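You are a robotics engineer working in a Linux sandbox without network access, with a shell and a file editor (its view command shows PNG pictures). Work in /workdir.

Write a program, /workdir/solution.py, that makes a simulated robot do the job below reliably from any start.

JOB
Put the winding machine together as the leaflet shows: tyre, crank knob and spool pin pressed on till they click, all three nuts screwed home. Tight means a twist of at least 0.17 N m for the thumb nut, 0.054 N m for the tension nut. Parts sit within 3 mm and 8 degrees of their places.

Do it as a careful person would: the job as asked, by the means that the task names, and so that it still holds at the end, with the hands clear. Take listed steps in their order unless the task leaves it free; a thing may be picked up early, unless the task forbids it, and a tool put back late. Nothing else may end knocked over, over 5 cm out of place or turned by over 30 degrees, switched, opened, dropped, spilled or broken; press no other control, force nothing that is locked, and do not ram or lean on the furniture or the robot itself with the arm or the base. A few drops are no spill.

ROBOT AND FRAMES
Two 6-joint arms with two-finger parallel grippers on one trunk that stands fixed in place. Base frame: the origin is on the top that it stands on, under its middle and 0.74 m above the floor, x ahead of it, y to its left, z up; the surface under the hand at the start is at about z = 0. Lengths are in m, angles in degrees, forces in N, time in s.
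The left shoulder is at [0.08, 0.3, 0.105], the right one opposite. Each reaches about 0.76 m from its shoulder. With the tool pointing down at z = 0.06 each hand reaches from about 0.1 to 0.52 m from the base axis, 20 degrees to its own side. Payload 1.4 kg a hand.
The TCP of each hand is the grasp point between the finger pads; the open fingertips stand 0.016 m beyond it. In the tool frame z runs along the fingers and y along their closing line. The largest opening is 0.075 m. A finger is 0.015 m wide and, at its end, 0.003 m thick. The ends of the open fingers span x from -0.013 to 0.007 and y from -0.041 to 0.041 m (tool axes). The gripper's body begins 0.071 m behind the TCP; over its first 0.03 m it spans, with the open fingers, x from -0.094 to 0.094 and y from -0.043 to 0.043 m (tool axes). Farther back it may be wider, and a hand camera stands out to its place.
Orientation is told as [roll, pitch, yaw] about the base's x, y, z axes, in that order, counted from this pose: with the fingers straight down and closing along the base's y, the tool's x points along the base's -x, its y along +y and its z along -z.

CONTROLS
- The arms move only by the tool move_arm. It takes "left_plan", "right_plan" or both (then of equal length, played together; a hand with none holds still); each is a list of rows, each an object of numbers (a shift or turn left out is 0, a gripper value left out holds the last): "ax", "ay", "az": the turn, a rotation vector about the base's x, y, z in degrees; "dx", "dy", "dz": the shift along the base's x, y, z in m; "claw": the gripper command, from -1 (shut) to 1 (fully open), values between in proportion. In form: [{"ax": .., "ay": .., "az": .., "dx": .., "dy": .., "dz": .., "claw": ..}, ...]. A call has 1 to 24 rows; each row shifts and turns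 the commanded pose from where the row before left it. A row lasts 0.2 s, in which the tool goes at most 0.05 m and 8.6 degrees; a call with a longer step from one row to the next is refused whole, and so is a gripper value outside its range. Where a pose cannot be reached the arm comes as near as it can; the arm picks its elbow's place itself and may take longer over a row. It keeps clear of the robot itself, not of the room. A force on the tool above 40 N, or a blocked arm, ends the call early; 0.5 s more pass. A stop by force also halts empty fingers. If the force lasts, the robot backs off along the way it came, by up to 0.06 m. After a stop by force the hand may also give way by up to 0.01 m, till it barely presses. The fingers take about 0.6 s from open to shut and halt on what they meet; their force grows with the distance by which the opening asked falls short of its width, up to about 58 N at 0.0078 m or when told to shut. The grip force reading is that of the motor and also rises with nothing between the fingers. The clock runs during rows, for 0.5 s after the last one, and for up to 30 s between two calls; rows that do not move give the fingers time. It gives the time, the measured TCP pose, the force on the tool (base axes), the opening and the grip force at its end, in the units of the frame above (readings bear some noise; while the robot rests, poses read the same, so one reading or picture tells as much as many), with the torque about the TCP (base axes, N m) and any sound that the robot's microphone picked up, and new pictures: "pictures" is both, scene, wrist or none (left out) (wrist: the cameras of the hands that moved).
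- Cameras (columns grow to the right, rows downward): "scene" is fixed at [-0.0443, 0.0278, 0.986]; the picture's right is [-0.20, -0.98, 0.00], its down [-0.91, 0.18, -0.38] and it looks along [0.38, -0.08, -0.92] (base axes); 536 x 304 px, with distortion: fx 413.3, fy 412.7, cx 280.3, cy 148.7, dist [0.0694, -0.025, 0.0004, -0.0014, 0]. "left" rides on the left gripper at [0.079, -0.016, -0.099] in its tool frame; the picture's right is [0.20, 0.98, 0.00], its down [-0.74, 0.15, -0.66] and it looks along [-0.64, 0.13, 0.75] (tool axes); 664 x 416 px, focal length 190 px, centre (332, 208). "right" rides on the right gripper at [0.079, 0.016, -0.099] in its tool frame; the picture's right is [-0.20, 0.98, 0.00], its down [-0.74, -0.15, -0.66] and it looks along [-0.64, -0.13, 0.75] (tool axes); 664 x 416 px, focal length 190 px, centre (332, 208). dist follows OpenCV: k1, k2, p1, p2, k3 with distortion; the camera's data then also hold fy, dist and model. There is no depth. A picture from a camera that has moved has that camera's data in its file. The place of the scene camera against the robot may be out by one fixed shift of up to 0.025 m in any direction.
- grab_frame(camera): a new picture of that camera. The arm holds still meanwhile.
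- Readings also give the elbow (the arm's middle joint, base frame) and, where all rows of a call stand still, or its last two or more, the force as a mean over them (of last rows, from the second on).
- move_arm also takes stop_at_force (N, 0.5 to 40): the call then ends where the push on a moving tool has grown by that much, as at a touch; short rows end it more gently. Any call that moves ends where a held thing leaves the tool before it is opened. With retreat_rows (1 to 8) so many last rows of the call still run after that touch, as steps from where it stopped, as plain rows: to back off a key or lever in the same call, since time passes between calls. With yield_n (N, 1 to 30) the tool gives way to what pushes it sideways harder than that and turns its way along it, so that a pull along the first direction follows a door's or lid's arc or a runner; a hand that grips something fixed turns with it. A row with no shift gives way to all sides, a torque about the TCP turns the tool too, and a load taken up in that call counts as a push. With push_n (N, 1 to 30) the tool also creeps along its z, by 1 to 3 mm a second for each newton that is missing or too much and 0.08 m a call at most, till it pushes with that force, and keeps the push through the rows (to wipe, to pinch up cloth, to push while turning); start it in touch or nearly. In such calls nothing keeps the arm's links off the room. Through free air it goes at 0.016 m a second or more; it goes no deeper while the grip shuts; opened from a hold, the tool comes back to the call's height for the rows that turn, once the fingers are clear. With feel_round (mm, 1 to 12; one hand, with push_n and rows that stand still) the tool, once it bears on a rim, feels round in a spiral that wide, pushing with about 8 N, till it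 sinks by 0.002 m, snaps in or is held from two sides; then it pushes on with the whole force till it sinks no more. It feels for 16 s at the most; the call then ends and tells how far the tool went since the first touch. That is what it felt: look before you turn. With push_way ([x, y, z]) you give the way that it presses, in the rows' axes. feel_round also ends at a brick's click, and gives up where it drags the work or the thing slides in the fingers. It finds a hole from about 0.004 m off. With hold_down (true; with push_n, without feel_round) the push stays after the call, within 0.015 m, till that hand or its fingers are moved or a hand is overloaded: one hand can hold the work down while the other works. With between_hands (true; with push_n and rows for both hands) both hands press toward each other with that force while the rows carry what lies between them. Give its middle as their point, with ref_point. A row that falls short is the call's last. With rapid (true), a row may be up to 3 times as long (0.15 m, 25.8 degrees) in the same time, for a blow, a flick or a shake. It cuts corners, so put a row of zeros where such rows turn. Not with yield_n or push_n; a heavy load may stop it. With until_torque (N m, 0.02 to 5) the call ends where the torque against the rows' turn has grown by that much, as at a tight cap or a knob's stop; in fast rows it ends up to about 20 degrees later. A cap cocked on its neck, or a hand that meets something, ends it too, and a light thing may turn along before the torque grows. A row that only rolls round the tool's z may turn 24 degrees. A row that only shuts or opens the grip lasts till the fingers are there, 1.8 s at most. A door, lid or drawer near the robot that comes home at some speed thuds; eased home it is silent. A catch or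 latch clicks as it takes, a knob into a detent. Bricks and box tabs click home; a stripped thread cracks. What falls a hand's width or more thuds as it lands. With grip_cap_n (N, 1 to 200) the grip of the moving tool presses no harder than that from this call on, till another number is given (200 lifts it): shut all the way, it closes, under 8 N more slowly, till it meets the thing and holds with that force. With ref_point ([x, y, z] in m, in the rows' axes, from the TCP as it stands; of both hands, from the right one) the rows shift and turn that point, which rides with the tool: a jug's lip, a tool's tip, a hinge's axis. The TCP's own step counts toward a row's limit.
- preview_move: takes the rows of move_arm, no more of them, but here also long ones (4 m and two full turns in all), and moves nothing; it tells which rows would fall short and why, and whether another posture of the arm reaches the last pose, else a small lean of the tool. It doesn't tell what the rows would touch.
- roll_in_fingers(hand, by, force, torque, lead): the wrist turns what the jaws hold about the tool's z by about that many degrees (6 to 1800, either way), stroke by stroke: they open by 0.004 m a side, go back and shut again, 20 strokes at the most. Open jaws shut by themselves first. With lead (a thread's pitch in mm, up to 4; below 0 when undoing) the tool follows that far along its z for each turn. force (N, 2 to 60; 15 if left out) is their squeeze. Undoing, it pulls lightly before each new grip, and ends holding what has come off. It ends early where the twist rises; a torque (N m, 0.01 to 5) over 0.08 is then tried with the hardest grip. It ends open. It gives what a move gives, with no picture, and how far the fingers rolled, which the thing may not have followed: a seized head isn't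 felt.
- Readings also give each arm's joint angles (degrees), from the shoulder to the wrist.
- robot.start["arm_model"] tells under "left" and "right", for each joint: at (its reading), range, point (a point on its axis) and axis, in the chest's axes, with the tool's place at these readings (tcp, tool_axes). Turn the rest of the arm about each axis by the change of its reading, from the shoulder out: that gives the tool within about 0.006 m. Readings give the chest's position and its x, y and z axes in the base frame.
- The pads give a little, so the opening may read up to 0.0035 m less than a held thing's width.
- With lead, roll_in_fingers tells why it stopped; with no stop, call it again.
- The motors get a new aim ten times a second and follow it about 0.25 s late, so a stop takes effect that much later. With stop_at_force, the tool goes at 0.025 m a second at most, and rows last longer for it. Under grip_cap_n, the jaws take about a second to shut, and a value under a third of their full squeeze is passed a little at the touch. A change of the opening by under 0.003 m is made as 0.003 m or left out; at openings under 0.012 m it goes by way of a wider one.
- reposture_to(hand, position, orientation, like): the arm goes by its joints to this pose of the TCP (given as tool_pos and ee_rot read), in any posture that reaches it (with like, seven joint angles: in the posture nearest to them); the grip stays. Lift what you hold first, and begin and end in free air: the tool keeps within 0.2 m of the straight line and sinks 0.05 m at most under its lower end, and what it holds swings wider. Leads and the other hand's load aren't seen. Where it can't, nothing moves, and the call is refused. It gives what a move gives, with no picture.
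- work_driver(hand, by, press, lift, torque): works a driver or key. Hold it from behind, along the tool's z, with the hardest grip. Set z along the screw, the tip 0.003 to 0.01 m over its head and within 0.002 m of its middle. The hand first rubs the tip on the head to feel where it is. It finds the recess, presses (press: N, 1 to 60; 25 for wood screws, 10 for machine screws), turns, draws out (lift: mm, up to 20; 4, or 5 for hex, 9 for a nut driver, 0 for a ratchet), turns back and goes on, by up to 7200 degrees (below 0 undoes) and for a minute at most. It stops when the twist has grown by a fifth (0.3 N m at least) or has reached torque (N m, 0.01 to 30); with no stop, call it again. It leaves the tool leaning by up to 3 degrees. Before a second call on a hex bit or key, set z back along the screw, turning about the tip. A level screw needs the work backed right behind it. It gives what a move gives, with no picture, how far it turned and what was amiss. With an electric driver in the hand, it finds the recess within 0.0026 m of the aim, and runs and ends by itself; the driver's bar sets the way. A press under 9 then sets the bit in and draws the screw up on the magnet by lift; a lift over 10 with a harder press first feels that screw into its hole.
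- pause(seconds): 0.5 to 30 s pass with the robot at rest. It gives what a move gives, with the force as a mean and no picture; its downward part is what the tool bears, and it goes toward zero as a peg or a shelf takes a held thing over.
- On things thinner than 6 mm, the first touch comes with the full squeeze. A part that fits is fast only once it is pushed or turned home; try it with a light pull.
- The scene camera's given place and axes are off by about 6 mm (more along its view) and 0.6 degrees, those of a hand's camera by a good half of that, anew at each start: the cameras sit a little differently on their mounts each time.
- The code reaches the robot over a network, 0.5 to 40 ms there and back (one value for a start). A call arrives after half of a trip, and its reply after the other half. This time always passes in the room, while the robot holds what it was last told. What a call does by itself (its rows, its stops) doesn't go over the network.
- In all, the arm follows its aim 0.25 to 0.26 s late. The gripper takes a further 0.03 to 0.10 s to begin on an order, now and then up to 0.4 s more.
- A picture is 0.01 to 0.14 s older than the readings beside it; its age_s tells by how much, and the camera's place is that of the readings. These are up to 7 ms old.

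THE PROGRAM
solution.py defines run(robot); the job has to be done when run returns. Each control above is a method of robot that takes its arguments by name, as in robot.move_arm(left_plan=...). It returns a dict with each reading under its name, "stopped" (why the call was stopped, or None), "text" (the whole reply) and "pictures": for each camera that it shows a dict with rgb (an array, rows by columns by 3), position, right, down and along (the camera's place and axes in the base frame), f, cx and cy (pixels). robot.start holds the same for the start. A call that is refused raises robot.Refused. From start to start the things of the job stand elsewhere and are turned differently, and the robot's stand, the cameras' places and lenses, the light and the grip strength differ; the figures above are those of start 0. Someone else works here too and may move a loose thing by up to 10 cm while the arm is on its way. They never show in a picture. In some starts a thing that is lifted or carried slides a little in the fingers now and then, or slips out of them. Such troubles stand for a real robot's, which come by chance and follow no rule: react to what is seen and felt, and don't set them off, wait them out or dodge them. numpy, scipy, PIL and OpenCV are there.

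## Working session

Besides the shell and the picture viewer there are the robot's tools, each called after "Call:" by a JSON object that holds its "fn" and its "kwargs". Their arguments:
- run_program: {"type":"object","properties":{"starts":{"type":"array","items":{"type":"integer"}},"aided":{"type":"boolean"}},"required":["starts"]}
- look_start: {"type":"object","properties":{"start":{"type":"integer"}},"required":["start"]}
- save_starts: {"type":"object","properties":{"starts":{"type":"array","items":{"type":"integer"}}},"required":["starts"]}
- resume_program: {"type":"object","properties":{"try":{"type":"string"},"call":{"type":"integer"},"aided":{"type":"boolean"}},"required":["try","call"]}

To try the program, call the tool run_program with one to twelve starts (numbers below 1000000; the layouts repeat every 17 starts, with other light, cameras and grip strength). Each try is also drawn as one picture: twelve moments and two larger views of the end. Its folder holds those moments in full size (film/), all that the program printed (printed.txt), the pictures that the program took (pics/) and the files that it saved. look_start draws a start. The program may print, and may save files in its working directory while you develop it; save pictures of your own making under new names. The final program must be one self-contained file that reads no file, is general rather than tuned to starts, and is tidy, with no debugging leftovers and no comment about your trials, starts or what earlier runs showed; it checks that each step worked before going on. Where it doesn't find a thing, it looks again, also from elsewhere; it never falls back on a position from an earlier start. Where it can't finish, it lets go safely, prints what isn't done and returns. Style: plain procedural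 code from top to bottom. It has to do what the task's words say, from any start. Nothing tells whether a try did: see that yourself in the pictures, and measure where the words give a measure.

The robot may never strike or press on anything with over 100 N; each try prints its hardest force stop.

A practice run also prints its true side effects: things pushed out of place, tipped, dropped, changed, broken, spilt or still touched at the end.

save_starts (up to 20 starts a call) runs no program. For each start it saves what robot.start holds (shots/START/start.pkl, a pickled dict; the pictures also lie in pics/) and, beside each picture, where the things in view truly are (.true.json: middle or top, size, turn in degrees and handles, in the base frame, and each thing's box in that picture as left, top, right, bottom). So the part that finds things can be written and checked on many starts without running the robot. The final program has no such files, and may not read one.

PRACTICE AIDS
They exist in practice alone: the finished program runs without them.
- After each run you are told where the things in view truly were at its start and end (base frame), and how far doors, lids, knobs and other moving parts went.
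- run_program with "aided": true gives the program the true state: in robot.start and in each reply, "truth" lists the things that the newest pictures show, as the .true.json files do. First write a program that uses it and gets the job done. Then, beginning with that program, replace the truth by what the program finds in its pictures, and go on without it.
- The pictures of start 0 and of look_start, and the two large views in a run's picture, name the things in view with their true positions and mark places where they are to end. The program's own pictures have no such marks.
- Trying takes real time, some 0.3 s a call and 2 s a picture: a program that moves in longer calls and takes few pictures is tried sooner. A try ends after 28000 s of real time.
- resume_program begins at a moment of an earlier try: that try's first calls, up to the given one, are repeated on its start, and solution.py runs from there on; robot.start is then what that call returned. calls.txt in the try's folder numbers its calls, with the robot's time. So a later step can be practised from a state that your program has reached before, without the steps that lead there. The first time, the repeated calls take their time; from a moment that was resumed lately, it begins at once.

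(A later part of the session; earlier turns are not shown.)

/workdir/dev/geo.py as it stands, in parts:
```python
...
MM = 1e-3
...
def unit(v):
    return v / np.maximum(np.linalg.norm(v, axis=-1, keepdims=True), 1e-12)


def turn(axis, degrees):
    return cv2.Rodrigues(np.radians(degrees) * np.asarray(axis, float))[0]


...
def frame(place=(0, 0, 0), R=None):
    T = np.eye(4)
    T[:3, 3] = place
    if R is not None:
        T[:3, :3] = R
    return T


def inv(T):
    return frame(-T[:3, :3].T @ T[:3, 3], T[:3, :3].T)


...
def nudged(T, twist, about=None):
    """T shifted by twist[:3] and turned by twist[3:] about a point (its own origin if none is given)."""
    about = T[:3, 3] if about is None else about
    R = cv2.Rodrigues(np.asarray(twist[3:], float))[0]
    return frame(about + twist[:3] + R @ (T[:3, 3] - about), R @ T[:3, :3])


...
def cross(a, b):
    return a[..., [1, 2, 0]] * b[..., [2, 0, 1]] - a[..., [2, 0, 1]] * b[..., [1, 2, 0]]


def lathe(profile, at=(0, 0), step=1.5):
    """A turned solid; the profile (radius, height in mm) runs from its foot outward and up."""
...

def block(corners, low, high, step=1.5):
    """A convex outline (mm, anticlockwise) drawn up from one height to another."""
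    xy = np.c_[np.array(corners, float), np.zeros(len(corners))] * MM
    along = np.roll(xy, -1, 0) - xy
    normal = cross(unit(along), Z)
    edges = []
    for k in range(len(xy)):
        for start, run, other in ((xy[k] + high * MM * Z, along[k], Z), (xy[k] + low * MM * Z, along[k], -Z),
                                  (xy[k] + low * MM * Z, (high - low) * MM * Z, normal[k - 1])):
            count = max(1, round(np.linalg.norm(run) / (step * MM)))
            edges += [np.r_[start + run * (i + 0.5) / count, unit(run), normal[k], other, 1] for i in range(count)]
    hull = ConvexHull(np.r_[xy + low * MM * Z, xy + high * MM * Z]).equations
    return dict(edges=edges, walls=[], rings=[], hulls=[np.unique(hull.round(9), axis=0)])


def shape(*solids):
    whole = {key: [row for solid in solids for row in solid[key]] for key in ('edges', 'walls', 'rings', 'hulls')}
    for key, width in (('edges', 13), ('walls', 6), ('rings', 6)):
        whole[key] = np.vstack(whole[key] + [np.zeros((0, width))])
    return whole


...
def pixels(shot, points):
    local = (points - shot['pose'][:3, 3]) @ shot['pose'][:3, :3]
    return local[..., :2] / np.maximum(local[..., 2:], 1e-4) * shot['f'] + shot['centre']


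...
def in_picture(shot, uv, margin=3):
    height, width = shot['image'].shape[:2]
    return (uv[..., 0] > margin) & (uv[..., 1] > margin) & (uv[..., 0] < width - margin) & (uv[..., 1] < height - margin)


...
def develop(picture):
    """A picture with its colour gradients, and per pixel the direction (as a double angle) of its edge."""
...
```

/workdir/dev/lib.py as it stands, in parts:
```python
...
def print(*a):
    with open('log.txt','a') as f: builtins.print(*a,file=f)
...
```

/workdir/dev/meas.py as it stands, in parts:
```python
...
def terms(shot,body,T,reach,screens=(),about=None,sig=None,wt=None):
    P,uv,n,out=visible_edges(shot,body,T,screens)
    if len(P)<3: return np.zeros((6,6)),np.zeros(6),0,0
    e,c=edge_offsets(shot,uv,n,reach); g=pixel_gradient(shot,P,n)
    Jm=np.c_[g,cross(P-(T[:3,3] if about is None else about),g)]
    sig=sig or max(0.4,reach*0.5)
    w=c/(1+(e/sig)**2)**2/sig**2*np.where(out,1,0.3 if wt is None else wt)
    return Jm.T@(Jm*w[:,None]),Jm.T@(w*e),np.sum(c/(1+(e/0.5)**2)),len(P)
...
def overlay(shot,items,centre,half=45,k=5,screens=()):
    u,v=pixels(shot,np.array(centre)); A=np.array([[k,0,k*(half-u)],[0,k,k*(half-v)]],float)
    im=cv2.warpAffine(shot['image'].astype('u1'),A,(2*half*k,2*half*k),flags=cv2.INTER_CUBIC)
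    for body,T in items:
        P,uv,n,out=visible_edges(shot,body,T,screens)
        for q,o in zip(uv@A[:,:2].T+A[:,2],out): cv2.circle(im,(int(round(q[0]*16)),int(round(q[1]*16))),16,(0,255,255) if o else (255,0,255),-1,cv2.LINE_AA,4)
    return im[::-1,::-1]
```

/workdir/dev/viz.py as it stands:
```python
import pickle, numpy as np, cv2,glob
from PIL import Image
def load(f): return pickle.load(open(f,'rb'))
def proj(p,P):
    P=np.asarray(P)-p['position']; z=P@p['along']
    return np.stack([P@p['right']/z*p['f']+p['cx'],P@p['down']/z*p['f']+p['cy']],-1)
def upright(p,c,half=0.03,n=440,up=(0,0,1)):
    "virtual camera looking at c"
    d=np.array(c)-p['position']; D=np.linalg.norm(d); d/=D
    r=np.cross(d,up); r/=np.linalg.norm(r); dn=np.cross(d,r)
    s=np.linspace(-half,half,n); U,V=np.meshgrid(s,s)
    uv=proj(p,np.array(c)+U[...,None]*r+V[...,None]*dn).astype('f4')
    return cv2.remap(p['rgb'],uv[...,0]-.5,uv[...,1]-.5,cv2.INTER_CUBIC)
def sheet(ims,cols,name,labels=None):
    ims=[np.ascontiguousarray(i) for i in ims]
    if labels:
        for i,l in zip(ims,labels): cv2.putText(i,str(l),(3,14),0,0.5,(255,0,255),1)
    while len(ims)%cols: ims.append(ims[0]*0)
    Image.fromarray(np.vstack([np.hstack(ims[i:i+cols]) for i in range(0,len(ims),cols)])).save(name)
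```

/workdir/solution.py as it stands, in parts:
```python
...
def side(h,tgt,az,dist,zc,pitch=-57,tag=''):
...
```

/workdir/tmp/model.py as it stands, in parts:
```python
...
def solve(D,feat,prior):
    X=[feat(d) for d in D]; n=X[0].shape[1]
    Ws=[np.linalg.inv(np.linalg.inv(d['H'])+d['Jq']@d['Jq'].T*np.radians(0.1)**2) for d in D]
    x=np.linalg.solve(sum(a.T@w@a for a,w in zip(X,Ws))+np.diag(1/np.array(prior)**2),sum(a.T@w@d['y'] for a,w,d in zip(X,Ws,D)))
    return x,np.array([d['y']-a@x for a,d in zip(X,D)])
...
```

View /workdir/tmp/a.png

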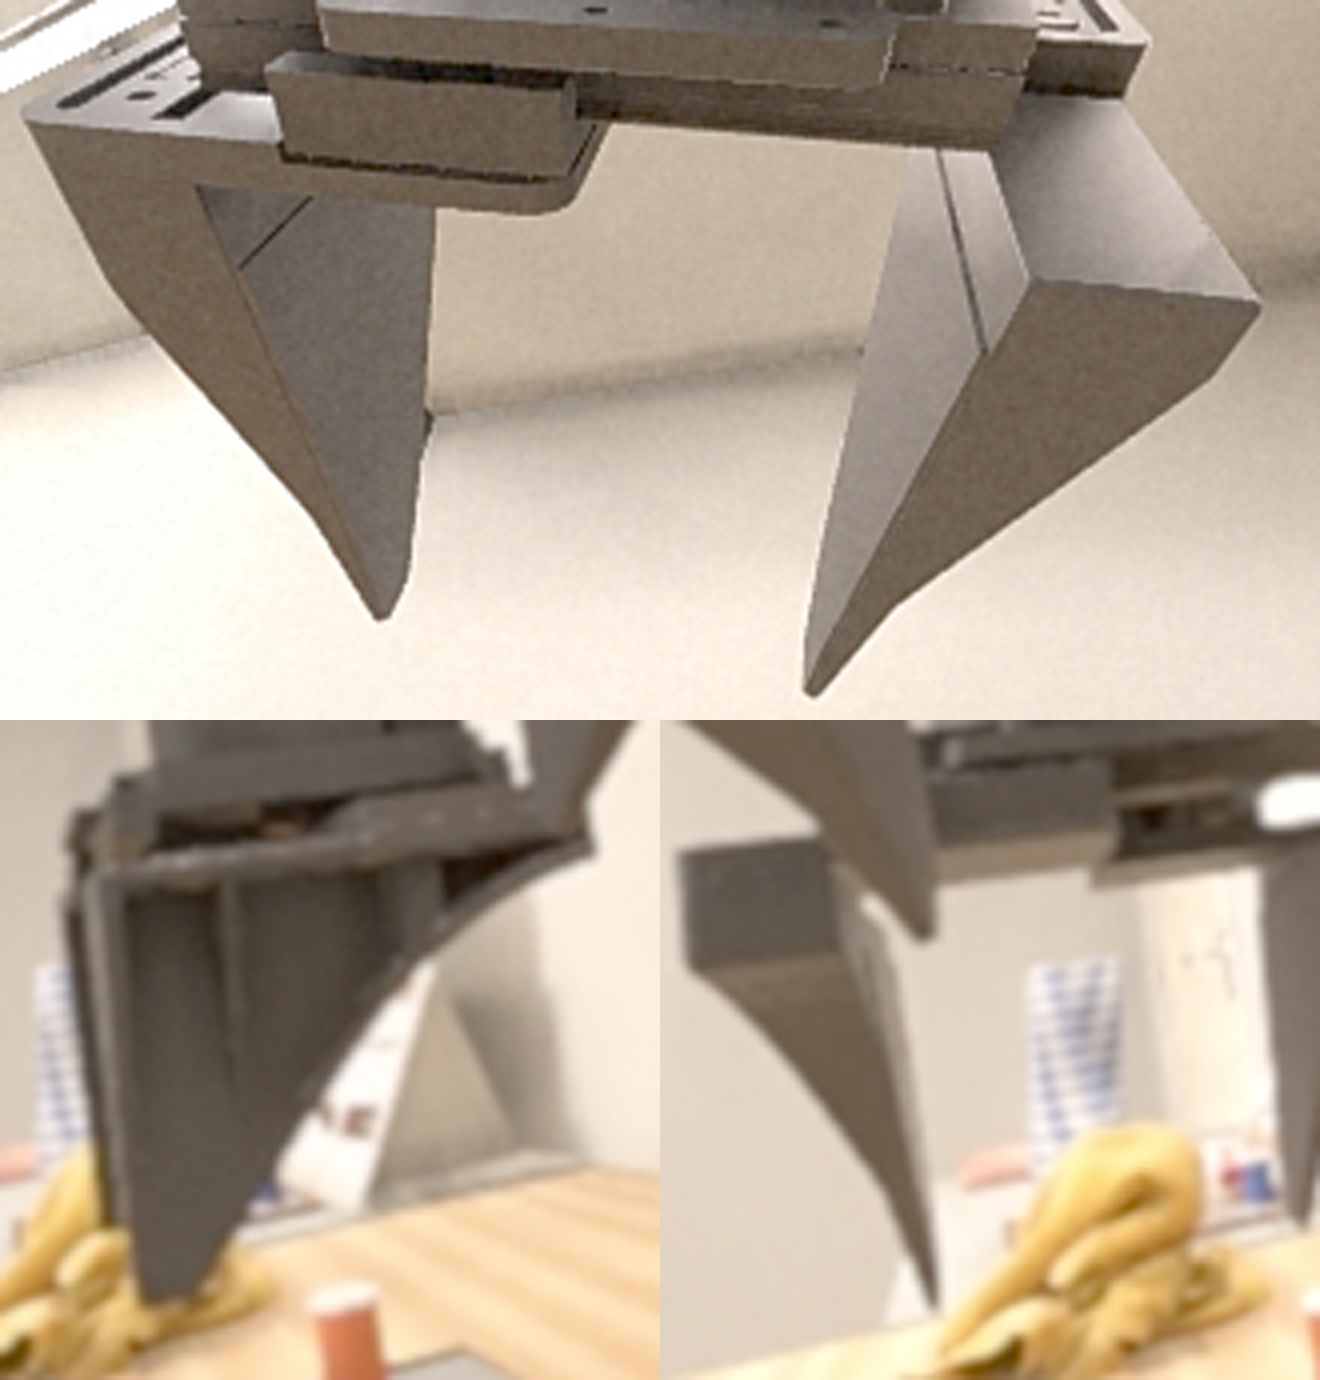

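```bash
cd /workdir
python3 - <<'E'
s=open('/workdir/dev/geo.py').read()
a=s.index('def block('); b=s.index('def shape(')
s=s[:a]+'''def loft(*sections, step=1.5):
    """A solid through convex sections (height, anticlockwise corners; in mm), from the lowest up."""
    rims = np.array([[(x, y, z) for x, y in corners] for z, corners in sections], float) * MM
    around = np.roll(rims, -1, 1) - rims
    sides = unit(cross(around[:-1] + around[1:], np.diff(rims, axis=0)))
    faces = np.concatenate([0 * sides[:1] - Z, sides, 0 * sides[:1] + Z])
    edges = []
    for level, k in np.ndindex(rims.shape[:2]):
        lines = [(around[level, k], faces[level, k], faces[level + 1, k])]
        if level < len(sides):
            lines.append((rims[level + 1, k] - rims[level, k], sides[level, k - 1], sides[level, k]))
        for run, one, other in lines:
            count = round(np.linalg.norm(run) / (step * MM))
            edges += [np.r_[rims[level, k] + run * (i + 0.5) / count, unit(run), one, other, 1] for i in range(count)]
    hulls = [np.unique(ConvexHull(np.vstack(pair)).equations.round(7), axis=0) for pair in zip(rims, rims[1:])]
    return dict(edges=edges, walls=[], rings=[], hulls=hulls)


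def box(x0, x1, y0, y1):
    return [(x0, y0), (x1, y0), (x1, y1), (x0, y1)]


'''+s[b:]
open('/workdir/dev/geo.py','w').write(s)
E
cat > dev/shapes.py <<'E'
from geo import *
def rect(a,b): return box(-a,a,-b,b)
POSTS=dict(A=(-72,-22),spindle=(-25.6,-22),wheel=(26,-22),B=(82,-22),tension=(-45,38),stub=(55,42))
def mkplate(L=102,W=66,T=10,b=0.8,pin=26,stub=18,lt=53,tt=43):
    long_=[(0,T),(3,T),(3,lt-2),(1.8,lt),(0,lt)]
    short=lambda t:[(0,T),(3,T),(3,t-1.3),(1.7,t),(0,t)]
    return shape(loft((0,rect(L,W)),(T-b,rect(L,W)),(T,rect(L-b,W-b)),step=3),
        lathe(long_,POSTS['A']),lathe(long_,POSTS['B']),lathe(short(pin),POSTS['spindle']),lathe(short(pin),POSTS['wheel']),lathe(short(stub),POSTS['stub']),
        lathe([(0,T),(8,T),(8,17),(3.5,17),(3.5,30),(2.5,31),(2.5,tt-1.2),(1.5,tt),(0,tt)],POSTS['tension']))
E
cat > tmp/a.py <<'E'
import sys;sys.path.insert(0,'dev')
from meas import *; from shapes import *; import plate0
PL=mkplate(); ims=[]; out=[]
for f in sorted(glob.glob('runs/007_start5/s*.pkl')):
    r=load(f)
    if r['tag']!='base': continue
    p=r['pic']; Rc=Rotation.from_matrix(np.c_[p['right'],p['down'],p['along']]).as_matrix()
    o=plate0.fit(p['rgb'],Rc.T@turn(Z,1),Rc.T@(np.array([0.289,-0.004,0])-p['position']))
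    sh=develop(p); sh['pose']=inv(frame(o['t'],o['R'])); T=np.eye(4)
    for reach in(4,3,2,2,1.5,1,1,1):
        H,b,g,n=terms(sh,PL,T,reach); T=nudged(T,np.linalg.solve(H+np.diag(1/np.r_[[.003]*3,[.02]*3]**2),b))
    sh['pose']=inv(T)@sh['pose']; print(f,g/n); out.append((f,sh['pose']))
    if r['cam']=='left':
        c=sorted(POSTS.values(),key=lambda q:np.linalg.norm(np.array(q)*MM-sh['pose'][:2,3])+100*(not in_picture(sh,pixels(sh,np.r_[q,10]*MM))))
        for q in c[:2]: ims.append(overlay(sh,[(PL,np.eye(4))],np.r_[q,28]*MM,half=48,k=5))
sheet(ims,4,'tmp/a.png'); pickle.dump(out,open('tmp/side.pkl','wb'))
E
python3 tmp/a.py
```

```text
runs/007_start5/s034.pkl 0.22155264108396588
runs/007_start5/s035.pkl 0.48408846226257707
runs/007_start5/s036.pkl 0.4413155853547115
runs/007_start5/s037.pkl 0.4352818405379028
runs/007_start5/s048.pkl 0.4242464439085057
runs/007_start5/s049.pkl 0.17403781904205695
runs/007_start5/s050.pkl 0.44171376084453634
runs/007_start5/s051.pkl 0.3742279101820766
```

View /workdir/tmp/a.png

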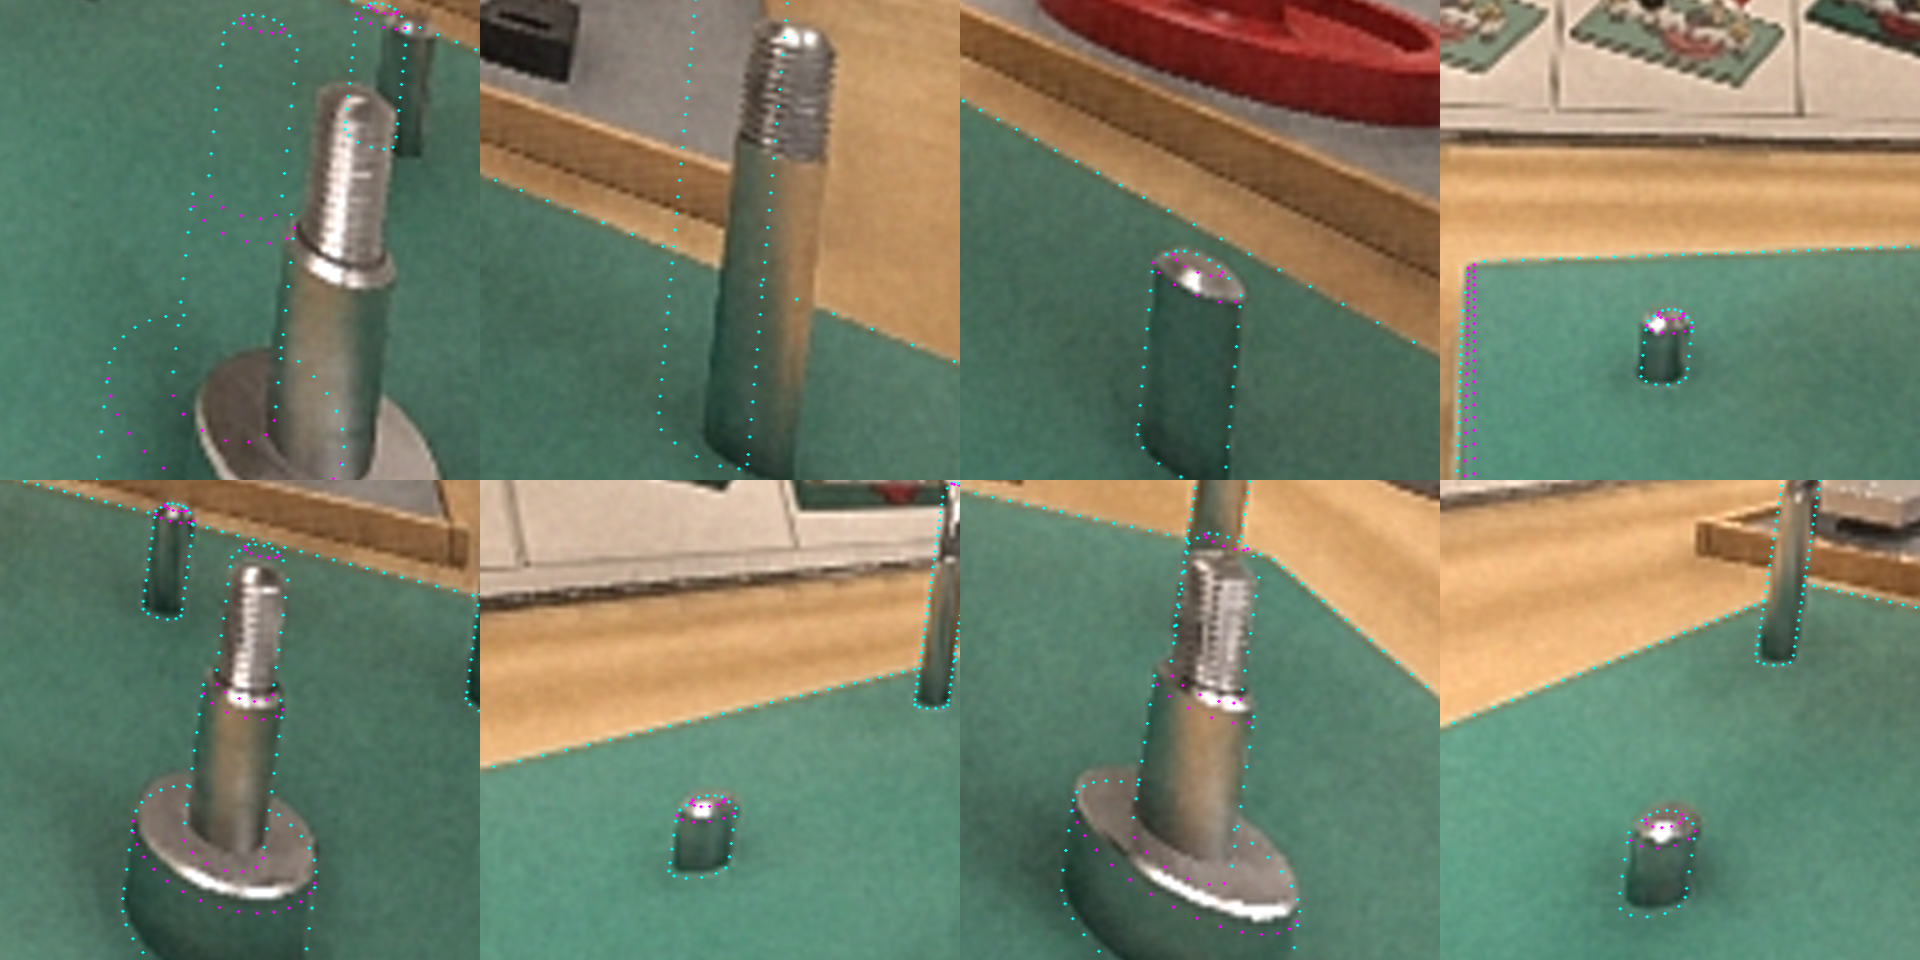

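```bash
cd /workdir; ls; ls dev dev/tmp runs; wc -l dev/*.py
```

```text
dev
pics
runs
shots
solution.py
start0
tmp
dev:
__pycache__
geo.py
kin.py
lib.py
meas.py
plate0.py
shapes.py
viz.py

runs:
002_start1
003_start0
004_start0
005_start0
005_start17
006_start0
006_start16
006_start5
006_start7
006_start8
006_start9
007_start5
  212 dev/geo.py
   33 dev/kin.py
   49 dev/lib.py
   44 dev/meas.py
   42 dev/plate0.py
    9 dev/shapes.py
   19 dev/viz.py
  408 totalls: cannot access 'dev/tmp': No such file or directory
```

```bash
cd /workdir/dev; cat geo.py; cat lib.py; cat kin.py
```

```text
import cv2
import numpy as np
from scipy.spatial import ConvexHull
from scipy.spatial.transform import Rotation

MM = 1e-3
X, Y, Z = np.eye(3)


def unit(v):
    return v / np.maximum(np.linalg.norm(v, axis=-1, keepdims=True), 1e-12)


def turn(axis, degrees):
    return cv2.Rodrigues(np.radians(degrees) * np.asarray(axis, float))[0]


def rotvec(R):
    return Rotation.from_matrix(R).as_rotvec()


def frame(place=(0, 0, 0), R=None):
    T = np.eye(4)
    T[:3, 3] = place
    if R is not None:
        T[:3, :3] = R
    return T


def inv(T):
    return frame(-T[:3, :3].T @ T[:3, 3], T[:3, :3].T)


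def carry(T, points):
    return np.asarray(points) @ T[:3, :3].T + T[:3, 3]


def nudged(T, twist, about=None):
    """T shifted by twist[:3] and turned by twist[3:] about a point (its own origin if none is given)."""
    about = T[:3, 3] if about is None else about
    R = cv2.Rodrigues(np.asarray(twist[3:], float))[0]
    return frame(about + twist[:3] + R @ (T[:3, 3] - about), R @ T[:3, :3])


def twist_between(A, B, about=None):
    """The twist that takes A to B."""
    about = A[:3, 3] if about is None else about
    D = B @ inv(A)
    return np.r_[carry(D, about) - about, rotvec(D[:3, :3])]


def cross(a, b):
    return a[..., [1, 2, 0]] * b[..., [2, 0, 1]] - a[..., [2, 0, 1]] * b[..., [1, 2, 0]]


def lathe(profile, at=(0, 0), step=1.5):
    """A turned solid; the profile (radius, height in mm) runs from its foot outward and up."""
    rz = np.array(profile, float) * MM
    centre = np.r_[np.array(at) * MM, 0]
    along = np.roll(rz, -1, 0) - rz
    normal = unit(np.c_[along[:, 1], -along[:, 0]])
    edges, walls, rings = [], [], []
    for k, (r, z) in enumerate(rz):
        if r > 0:
            angle = np.linspace(0, 2 * np.pi, int(np.clip(2 * np.pi * r / (step * MM), 12, 90)), endpoint=False)
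            out = np.c_[np.cos(angle), np.sin(angle), 0 * angle]
            before, after = normal[k - 1], normal[k]
            convex = np.full(len(out), before[0] * after[1] - before[1] * after[0] > 0)
            edges.append(np.c_[centre + r * out + z * Z, cross(Z, out), before[0] * out + before[1] * Z,
                               after[0] * out + after[1] * Z, convex])
        count = int(along[k, 1] / (step * MM) + 0.2)
        if r > 0 and count > 0:
            walls += [np.r_[centre[:2], rz[k] + along[k] * (i + 0.5) / count, normal[k]] for i in range(count)]
    levels = np.unique(rz[:, 1])
    for low, high in zip(levels, levels[1:]):
        ends = sorted(sorted(a[0] + d[0] * (z - a[1]) / d[1] for z in (low, high))
                      for a, d in zip(rz, along) if min(a[1], a[1] + d[1]) < (low + high) / 2 < max(a[1], a[1] + d[1]))
        rings += [np.r_[centre[:2], inner[1], outer[0], low, high] for inner, outer in zip(ends[::2], ends[1::2])]
    return dict(edges=edges, walls=walls, rings=rings, hulls=[])


def loft(*sections, step=1.5):
    """A solid through convex sections (height, anticlockwise corners; in mm), from the lowest up."""
    rims = np.array([[(x, y, z) for x, y in corners] for z, corners in sections], float) * MM
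    around = np.roll(rims, -1, 1) - rims
    sides = unit(cross(around[:-1] + around[1:], np.diff(rims, axis=0)))
    faces = np.concatenate([0 * sides[:1] - Z, sides, 0 * sides[:1] + Z])
    edges = []
    for level, k in np.ndindex(rims.shape[:2]):
        lines = [(around[level, k], faces[level, k], faces[level + 1, k])]
        if level < len(sides):
            lines.append((rims[level + 1, k] - rims[level, k], sides[level, k - 1], sides[level, k]))
        for run, one, other in lines:
            count = round(np.linalg.norm(run) / (step * MM))
            edges += [np.r_[rims[level, k] + run * (i + 0.5) / count, unit(run), one, other, 1] for i in range(count)]
    hulls = [np.unique(ConvexHull(np.vstack(pair)).equations.round(7), axis=0) for pair in zip(rims, rims[1:])]
    return dict(edges=edges, walls=[], rings=[], hulls=hulls)


def box(x0, x1, y0, y1):
    return [(x0, y0), (x1, y0), (x1, y1), (x0, y1)]


def shape(*solids):
    whole = {key: [row for solid in solids for row in solid[key]] for key in ('edges', 'walls', 'rings', 'hulls')}
    for key, width in (('edges', 13), ('walls', 6), ('rings', 6)):
        whole[key] = np.vstack(whole[key] + [np.zeros((0, width))])
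    return whole


def hidden(body, points, eye, slack=0.3 * MM):
    """Which points the body hides from the eye (all in the body's frame)."""
    ray = eye - points
    result = np.zeros(len(points), bool)
    if len(body['rings']):
        x, y, inner, outer, low, high = body['rings'].T
        dx, dy, dz = ray[:, :1], ray[:, 1:2], np.where(abs(ray[:, 2:]) < 1e-9, 1e-9, ray[:, 2:])
        px, py, pz = points[:, :1] - x, points[:, 1:2] - y, points[:, 2:]
        a, b = (low - pz) / dz, (high - pz) / dz
        enter, leave = np.maximum(np.minimum(a, b), 0.004), np.minimum(np.maximum(a, b), 1)
        nearest = np.clip(-(px * dx + py * dy) / (dx * dx + dy * dy + 1e-12), enter, leave)
        least, first, last = (np.hypot(px + t * dx, py + t * dy) for t in (nearest, enter, leave))
        result |= ((enter < leave) & (least < outer - slack) & (np.maximum(first, last) > inner + slack)).any(1)
    for hull in body['hulls']:
        rate = ray @ hull[:, :3].T
        t = -(points @ hull[:, :3].T + hull[:, 3] + slack) / np.where(abs(rate) < 1e-12, 1e-12, rate)
        result |= np.where(rate < 0, t, 0).max(1) < np.where(rate >= 0, t, 1).min(1)
    return result


def contour(body, eye):
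    """The body's edges that the eye sees: points, directions, and whether they lie on an outline."""
    edges = body['edges']
    to_eye = eye - edges[:, :3]
    front_a, front_b = (np.sum(to_eye * edges[:, k:k + 3], 1) > 0 for k in (6, 9))
    outline = (front_a != front_b) & (edges[:, 12] > 0)
    keep = outline | (front_a & front_b & (np.sum(edges[:, 6:9] * edges[:, 9:12], 1) < 0.75))
    points, ways, outlines = [edges[keep, :3]], [edges[keep, 3:6]], [outline[keep]]
    x, y, r, z, nr, nz = body['walls'].T
    cosine = (r - nz * (eye[2] - z) / nr) / (np.hypot(eye[0] - x, eye[1] - y) + 1e-9)
    for side in (-1, 1):
        angle = np.arctan2(eye[1] - y, eye[0] - x) + side * np.arccos(np.clip(cosine, -1, 1))
        seen = abs(cosine) < 1
        points.append(np.c_[x + r * np.cos(angle), y + r * np.sin(angle), z][seen])
        ways.append(np.c_[-nz * np.cos(angle), -nz * np.sin(angle), nr][seen])
        outlines.append(seen[seen])
    points, ways, outlines = np.vstack(points), np.vstack(ways), np.concatenate(outlines)
    free = ~hidden(body, points, eye)
    return points[free], ways[free], outlines[free]


def pixels(shot, points):
    local = (points - shot['pose'][:3, 3]) @ shot['pose'][:3, :3]
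    return local[..., :2] / np.maximum(local[..., 2:], 1e-4) * shot['f'] + shot['centre']


def sample(image, uv, how=cv2.INTER_LINEAR):
    return cv2.remap(image, uv.astype(np.float32), None, how)


def in_picture(shot, uv, margin=3):
    height, width = shot['image'].shape[:2]
    return (uv[..., 0] > margin) & (uv[..., 1] > margin) & (uv[..., 0] < width - margin) & (uv[..., 1] < height - margin)


def visible_edges(shot, body, T, screens=()):
    """The body's edges in a shot: world points, pixels, normals in the picture, outline flags."""
    eye = shot['pose'][:3, 3]
    points, ways, outline = contour(body, carry(inv(T), eye))
    points, ways = carry(T, points), ways @ T[:3, :3].T
    uv = pixels(shot, points)
    keep = in_picture(shot, uv)
    for screen, where in screens:
        back = inv(where)
        keep[keep] = ~hidden(screen, carry(back, points[keep]), carry(back, eye), -0.6 * MM)
    tangent = unit(pixels(shot, points + 0.1 * MM * ways) - uv)
    return points[keep], uv[keep], np.c_[tangent[:, 1], -tangent[:, 0]][keep], outline[keep]


def edge_offsets(shot, uv, normal, reach):
    """How far along each normal the likeliest edge lies, and how clear it is (0 to 1)."""
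    s = np.arange(-round(4 * reach) - 2, round(4 * reach) + 3) / 2
    spots = uv[:, None] + s[:, None] * normal[:, None]
    gx, gy = sample(shot['gx'], spots, cv2.INTER_CUBIC), sample(shot['gy'], spots, cv2.INTER_CUBIC)
    nx, ny = normal.T.astype(np.float32)[:, :, None, None]
    across, along = ((gx * nx + gy * ny) ** 2).sum(2), ((gx * ny - gy * nx) ** 2).sum(2)
    clear = np.maximum(across - along, 0) / (across + along + shot['noise'])
    left, middle, right = (np.sqrt(across[:, k:k + len(s) - 2]) for k in range(3))
    peak = (middle >= left) & (middle >= right)
    merit = peak * clear[:, 1:-1] * np.sqrt(middle) * np.exp(-0.5 * (s[1:-1] / reach) ** 2)
    rows, best = np.arange(len(uv)), merit.argmax(1)
    left, middle, right = left[rows, best], middle[rows, best], right[rows, best]
    offset = s[best + 1] + np.clip(0.25 * (right - left) / np.maximum(2 * middle - left - right, 1e-6), -0.25, 0.25)
    return offset, (merit[rows, best] > 0) * clear[rows, best + 1]


def pixel_gradient(shot, points, normal):
    """Pixels along the normal per metre that a point moves."""
    R = shot['pose'][:3, :3]
    local = (points - shot['pose'][:3, 3]) @ R
    return np.c_[normal, -np.sum(normal * local[:, :2], 1) / local[:, 2]] * shot['f'] / local[:, 2:] @ R.T


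def develop(picture):
    """A picture with its colour gradients, and per pixel the direction (as a double angle) of its edge."""
    image = picture['rgb'].astype(np.float32)
    smooth = cv2.GaussianBlur(image, (0, 0), 0.5)
    gx, gy = (cv2.Scharr(smooth, cv2.CV_32F, *order, scale=1 / 32) for order in ((1, 0), (0, 1)))
    xx, yy, xy = (gx * gx).sum(2), (gy * gy).sum(2), (gx * gy).sum(2)
    noise = 8 * float(np.percentile((xx + yy)[::4, ::4], 35)) + 4
    return dict(image=image, gx=gx, gy=gy, noise=noise, edges=np.dstack([xx - yy, 2 * xy]) / (xx + yy + noise)[..., None],
                f=picture['f'], centre=np.array([picture['cx'], picture['cy']]) - 0.5)
import numpy as np, pickle, time, os, sys
from kin import *
from PIL import Image
import builtins
def print(*a):
    with open('log.txt','a') as f: builtins.print(*a,file=f)
class S: pass
G=S()
def init(robot):
    G.robot=robot; G.r=robot.start
    try: G.arm={h:Arm(robot.start,h) for h in('left','right')}
    except KeyError:
        d=pickle.load(open('/workdir/shots/0/start.pkl','rb')); G.arm={h:Arm(d,h) for h in('left','right')}
    G.n=0; G.log=[]
def pose(h,r=None):
    r=r or G.r
    return np.array(r[h+'_tool_pos']), rpy(*r[h+'_ee_rot'])
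def brief(h):
    r=G.r
    return '%s t%.1f p%s r%s F%s T%s w%.4f g%.1f %s'%(h[0],r['time'],r[h+'_tool_pos'],r[h+'_ee_rot'],r[h+'_force'],r[h+'_ft_torque'],r[h+'_width'],r[h+'_gripper_force'],r['stopped'] or '')
def extra(r):
    return [l for l in r['text'].split('\n') if not l.startswith(('time','left_','right_','chest','left joints','right joints','pictures'))]
def mv(h,dp=(0,0,0),rv=(0,0,0),claw=None,n=None,step=0.04,hold=0,quiet=False,**kw):
    dp=np.array(dp,float); rv=np.array(rv,float)
    n=n or int(max(1,np.ceil(np.linalg.norm(dp)/step),np.ceil(np.linalg.norm(rv)/8)))
    row=dict(zip(('dx','dy','dz','ax','ay','az'),map(float,list(dp/n)+list(rv/n))))
    if claw is not None: row['claw']=float(claw)
    rows=[row]*n+[{}]*hold
    for i in range(0,len(rows),24):
        G.r=G.robot.move_arm(**{h+'_plan':rows[i:i+24]},**kw)
    if not quiet: print('MV',np.round(dp,4),np.round(rv,1),brief(h),extra(G.r))
    return G.r
def go(h,p,R,**kw):
    p0,Rc=pose(h)
    return mv(h,np.array(p)-p0,Rot.from_matrix(R@Rc.T).as_rotvec(degrees=True),**kw)
def snap(cam,tag=''):
    r=G.robot.grab_frame(camera=cam)
    rec=dict(tag=tag,cam=cam,pic=r['pictures'][cam],truth=r.get('truth'),state={k:v for k,v in G.r.items() if k not in('pictures','truth','text','arm_model')})
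    pickle.dump(rec,open('s%03d.pkl'%G.n,'wb')); G.n+=1
    return rec

CAM={'left':np.array([0.079,-0.016,-0.099]),'right':np.array([0.079,0.016,-0.099])}
def reach(h,p,R):
    q,e,m=G.arm[h].ik(np.array(p),R)
    return e<1e-3 and m>2
def camgo(h,c,R,**kw):
    p=np.array(c)-R@CAM[h]
    if not reach(h,p,R): print('UNREACH',h,p); return None
    return go(h,p,R,**kw)
import numpy as np
from scipy.spatial.transform import Rotation as Rot
R0=np.diag([-1.,1,-1])
J=[0,1,3,4,5,6]
def rodr(a,t):
    K=np.array([[0,-a[2],a[1]],[a[2],0,-a[0]],[-a[1],a[0],0]])
    return np.eye(3)+np.sin(t)*K+(1-np.cos(t))*K@K
class Arm:
    def __init__(s,start,h):
        m=start['arm_model'][h]
        s.at=np.radians(np.array(m['at'])[J]); s.rng=np.radians(np.array(m['range'])[J])
        s.pt=np.array(m['point'])[J]+start['chest position']; s.ax=np.array(m['axis'])[J]
        s.ax/=np.linalg.norm(s.ax,axis=1)[:,None]
        s.tcp=np.array(m['tcp'])+start['chest position']; s.R=Rot.from_matrix(np.array(m['tool_axes']).T).as_matrix()
    def fk(s,q,full=False):
        R=np.eye(3);t=np.zeros(3);P=[];A=[]
        for i in range(6):
            P.append(R@s.pt[i]+t);A.append(R@s.ax[i])
            Ri=rodr(s.ax[i],q[i]-s.at[i]); t=t+R@(s.pt[i]-Ri@s.pt[i]); R=R@Ri
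        p=R@s.tcp+t
        if full: return p,R@s.R,np.array(P),np.array(A)
        return p,R@s.R
    def ik(s,p,R,q0=None):
        q=s.at.copy() if q0 is None else np.array(q0,float)
        for it in range(60):
            pp,RR,P,A=s.fk(q,True)
            e=np.r_[p-pp,0.3*Rot.from_matrix(R@RR.T).as_rotvec()]
            if np.linalg.norm(e)<1e-5: break
            Jm=np.vstack([np.cross(A,pp-P).T,0.3*A.T])
            dq=np.linalg.solve(Jm.T@Jm+1e-5*np.eye(6),Jm.T@e)
            q+=dq*min(1,0.4/np.abs(dq).max())
        return q,np.linalg.norm(e),np.degrees(np.minimum(q-s.rng[:,0],s.rng[:,1]-q).min())
def rpy(r,p,y): return Rot.from_euler('xyz',[r,p,y],degrees=True).as_matrix()@R0
```

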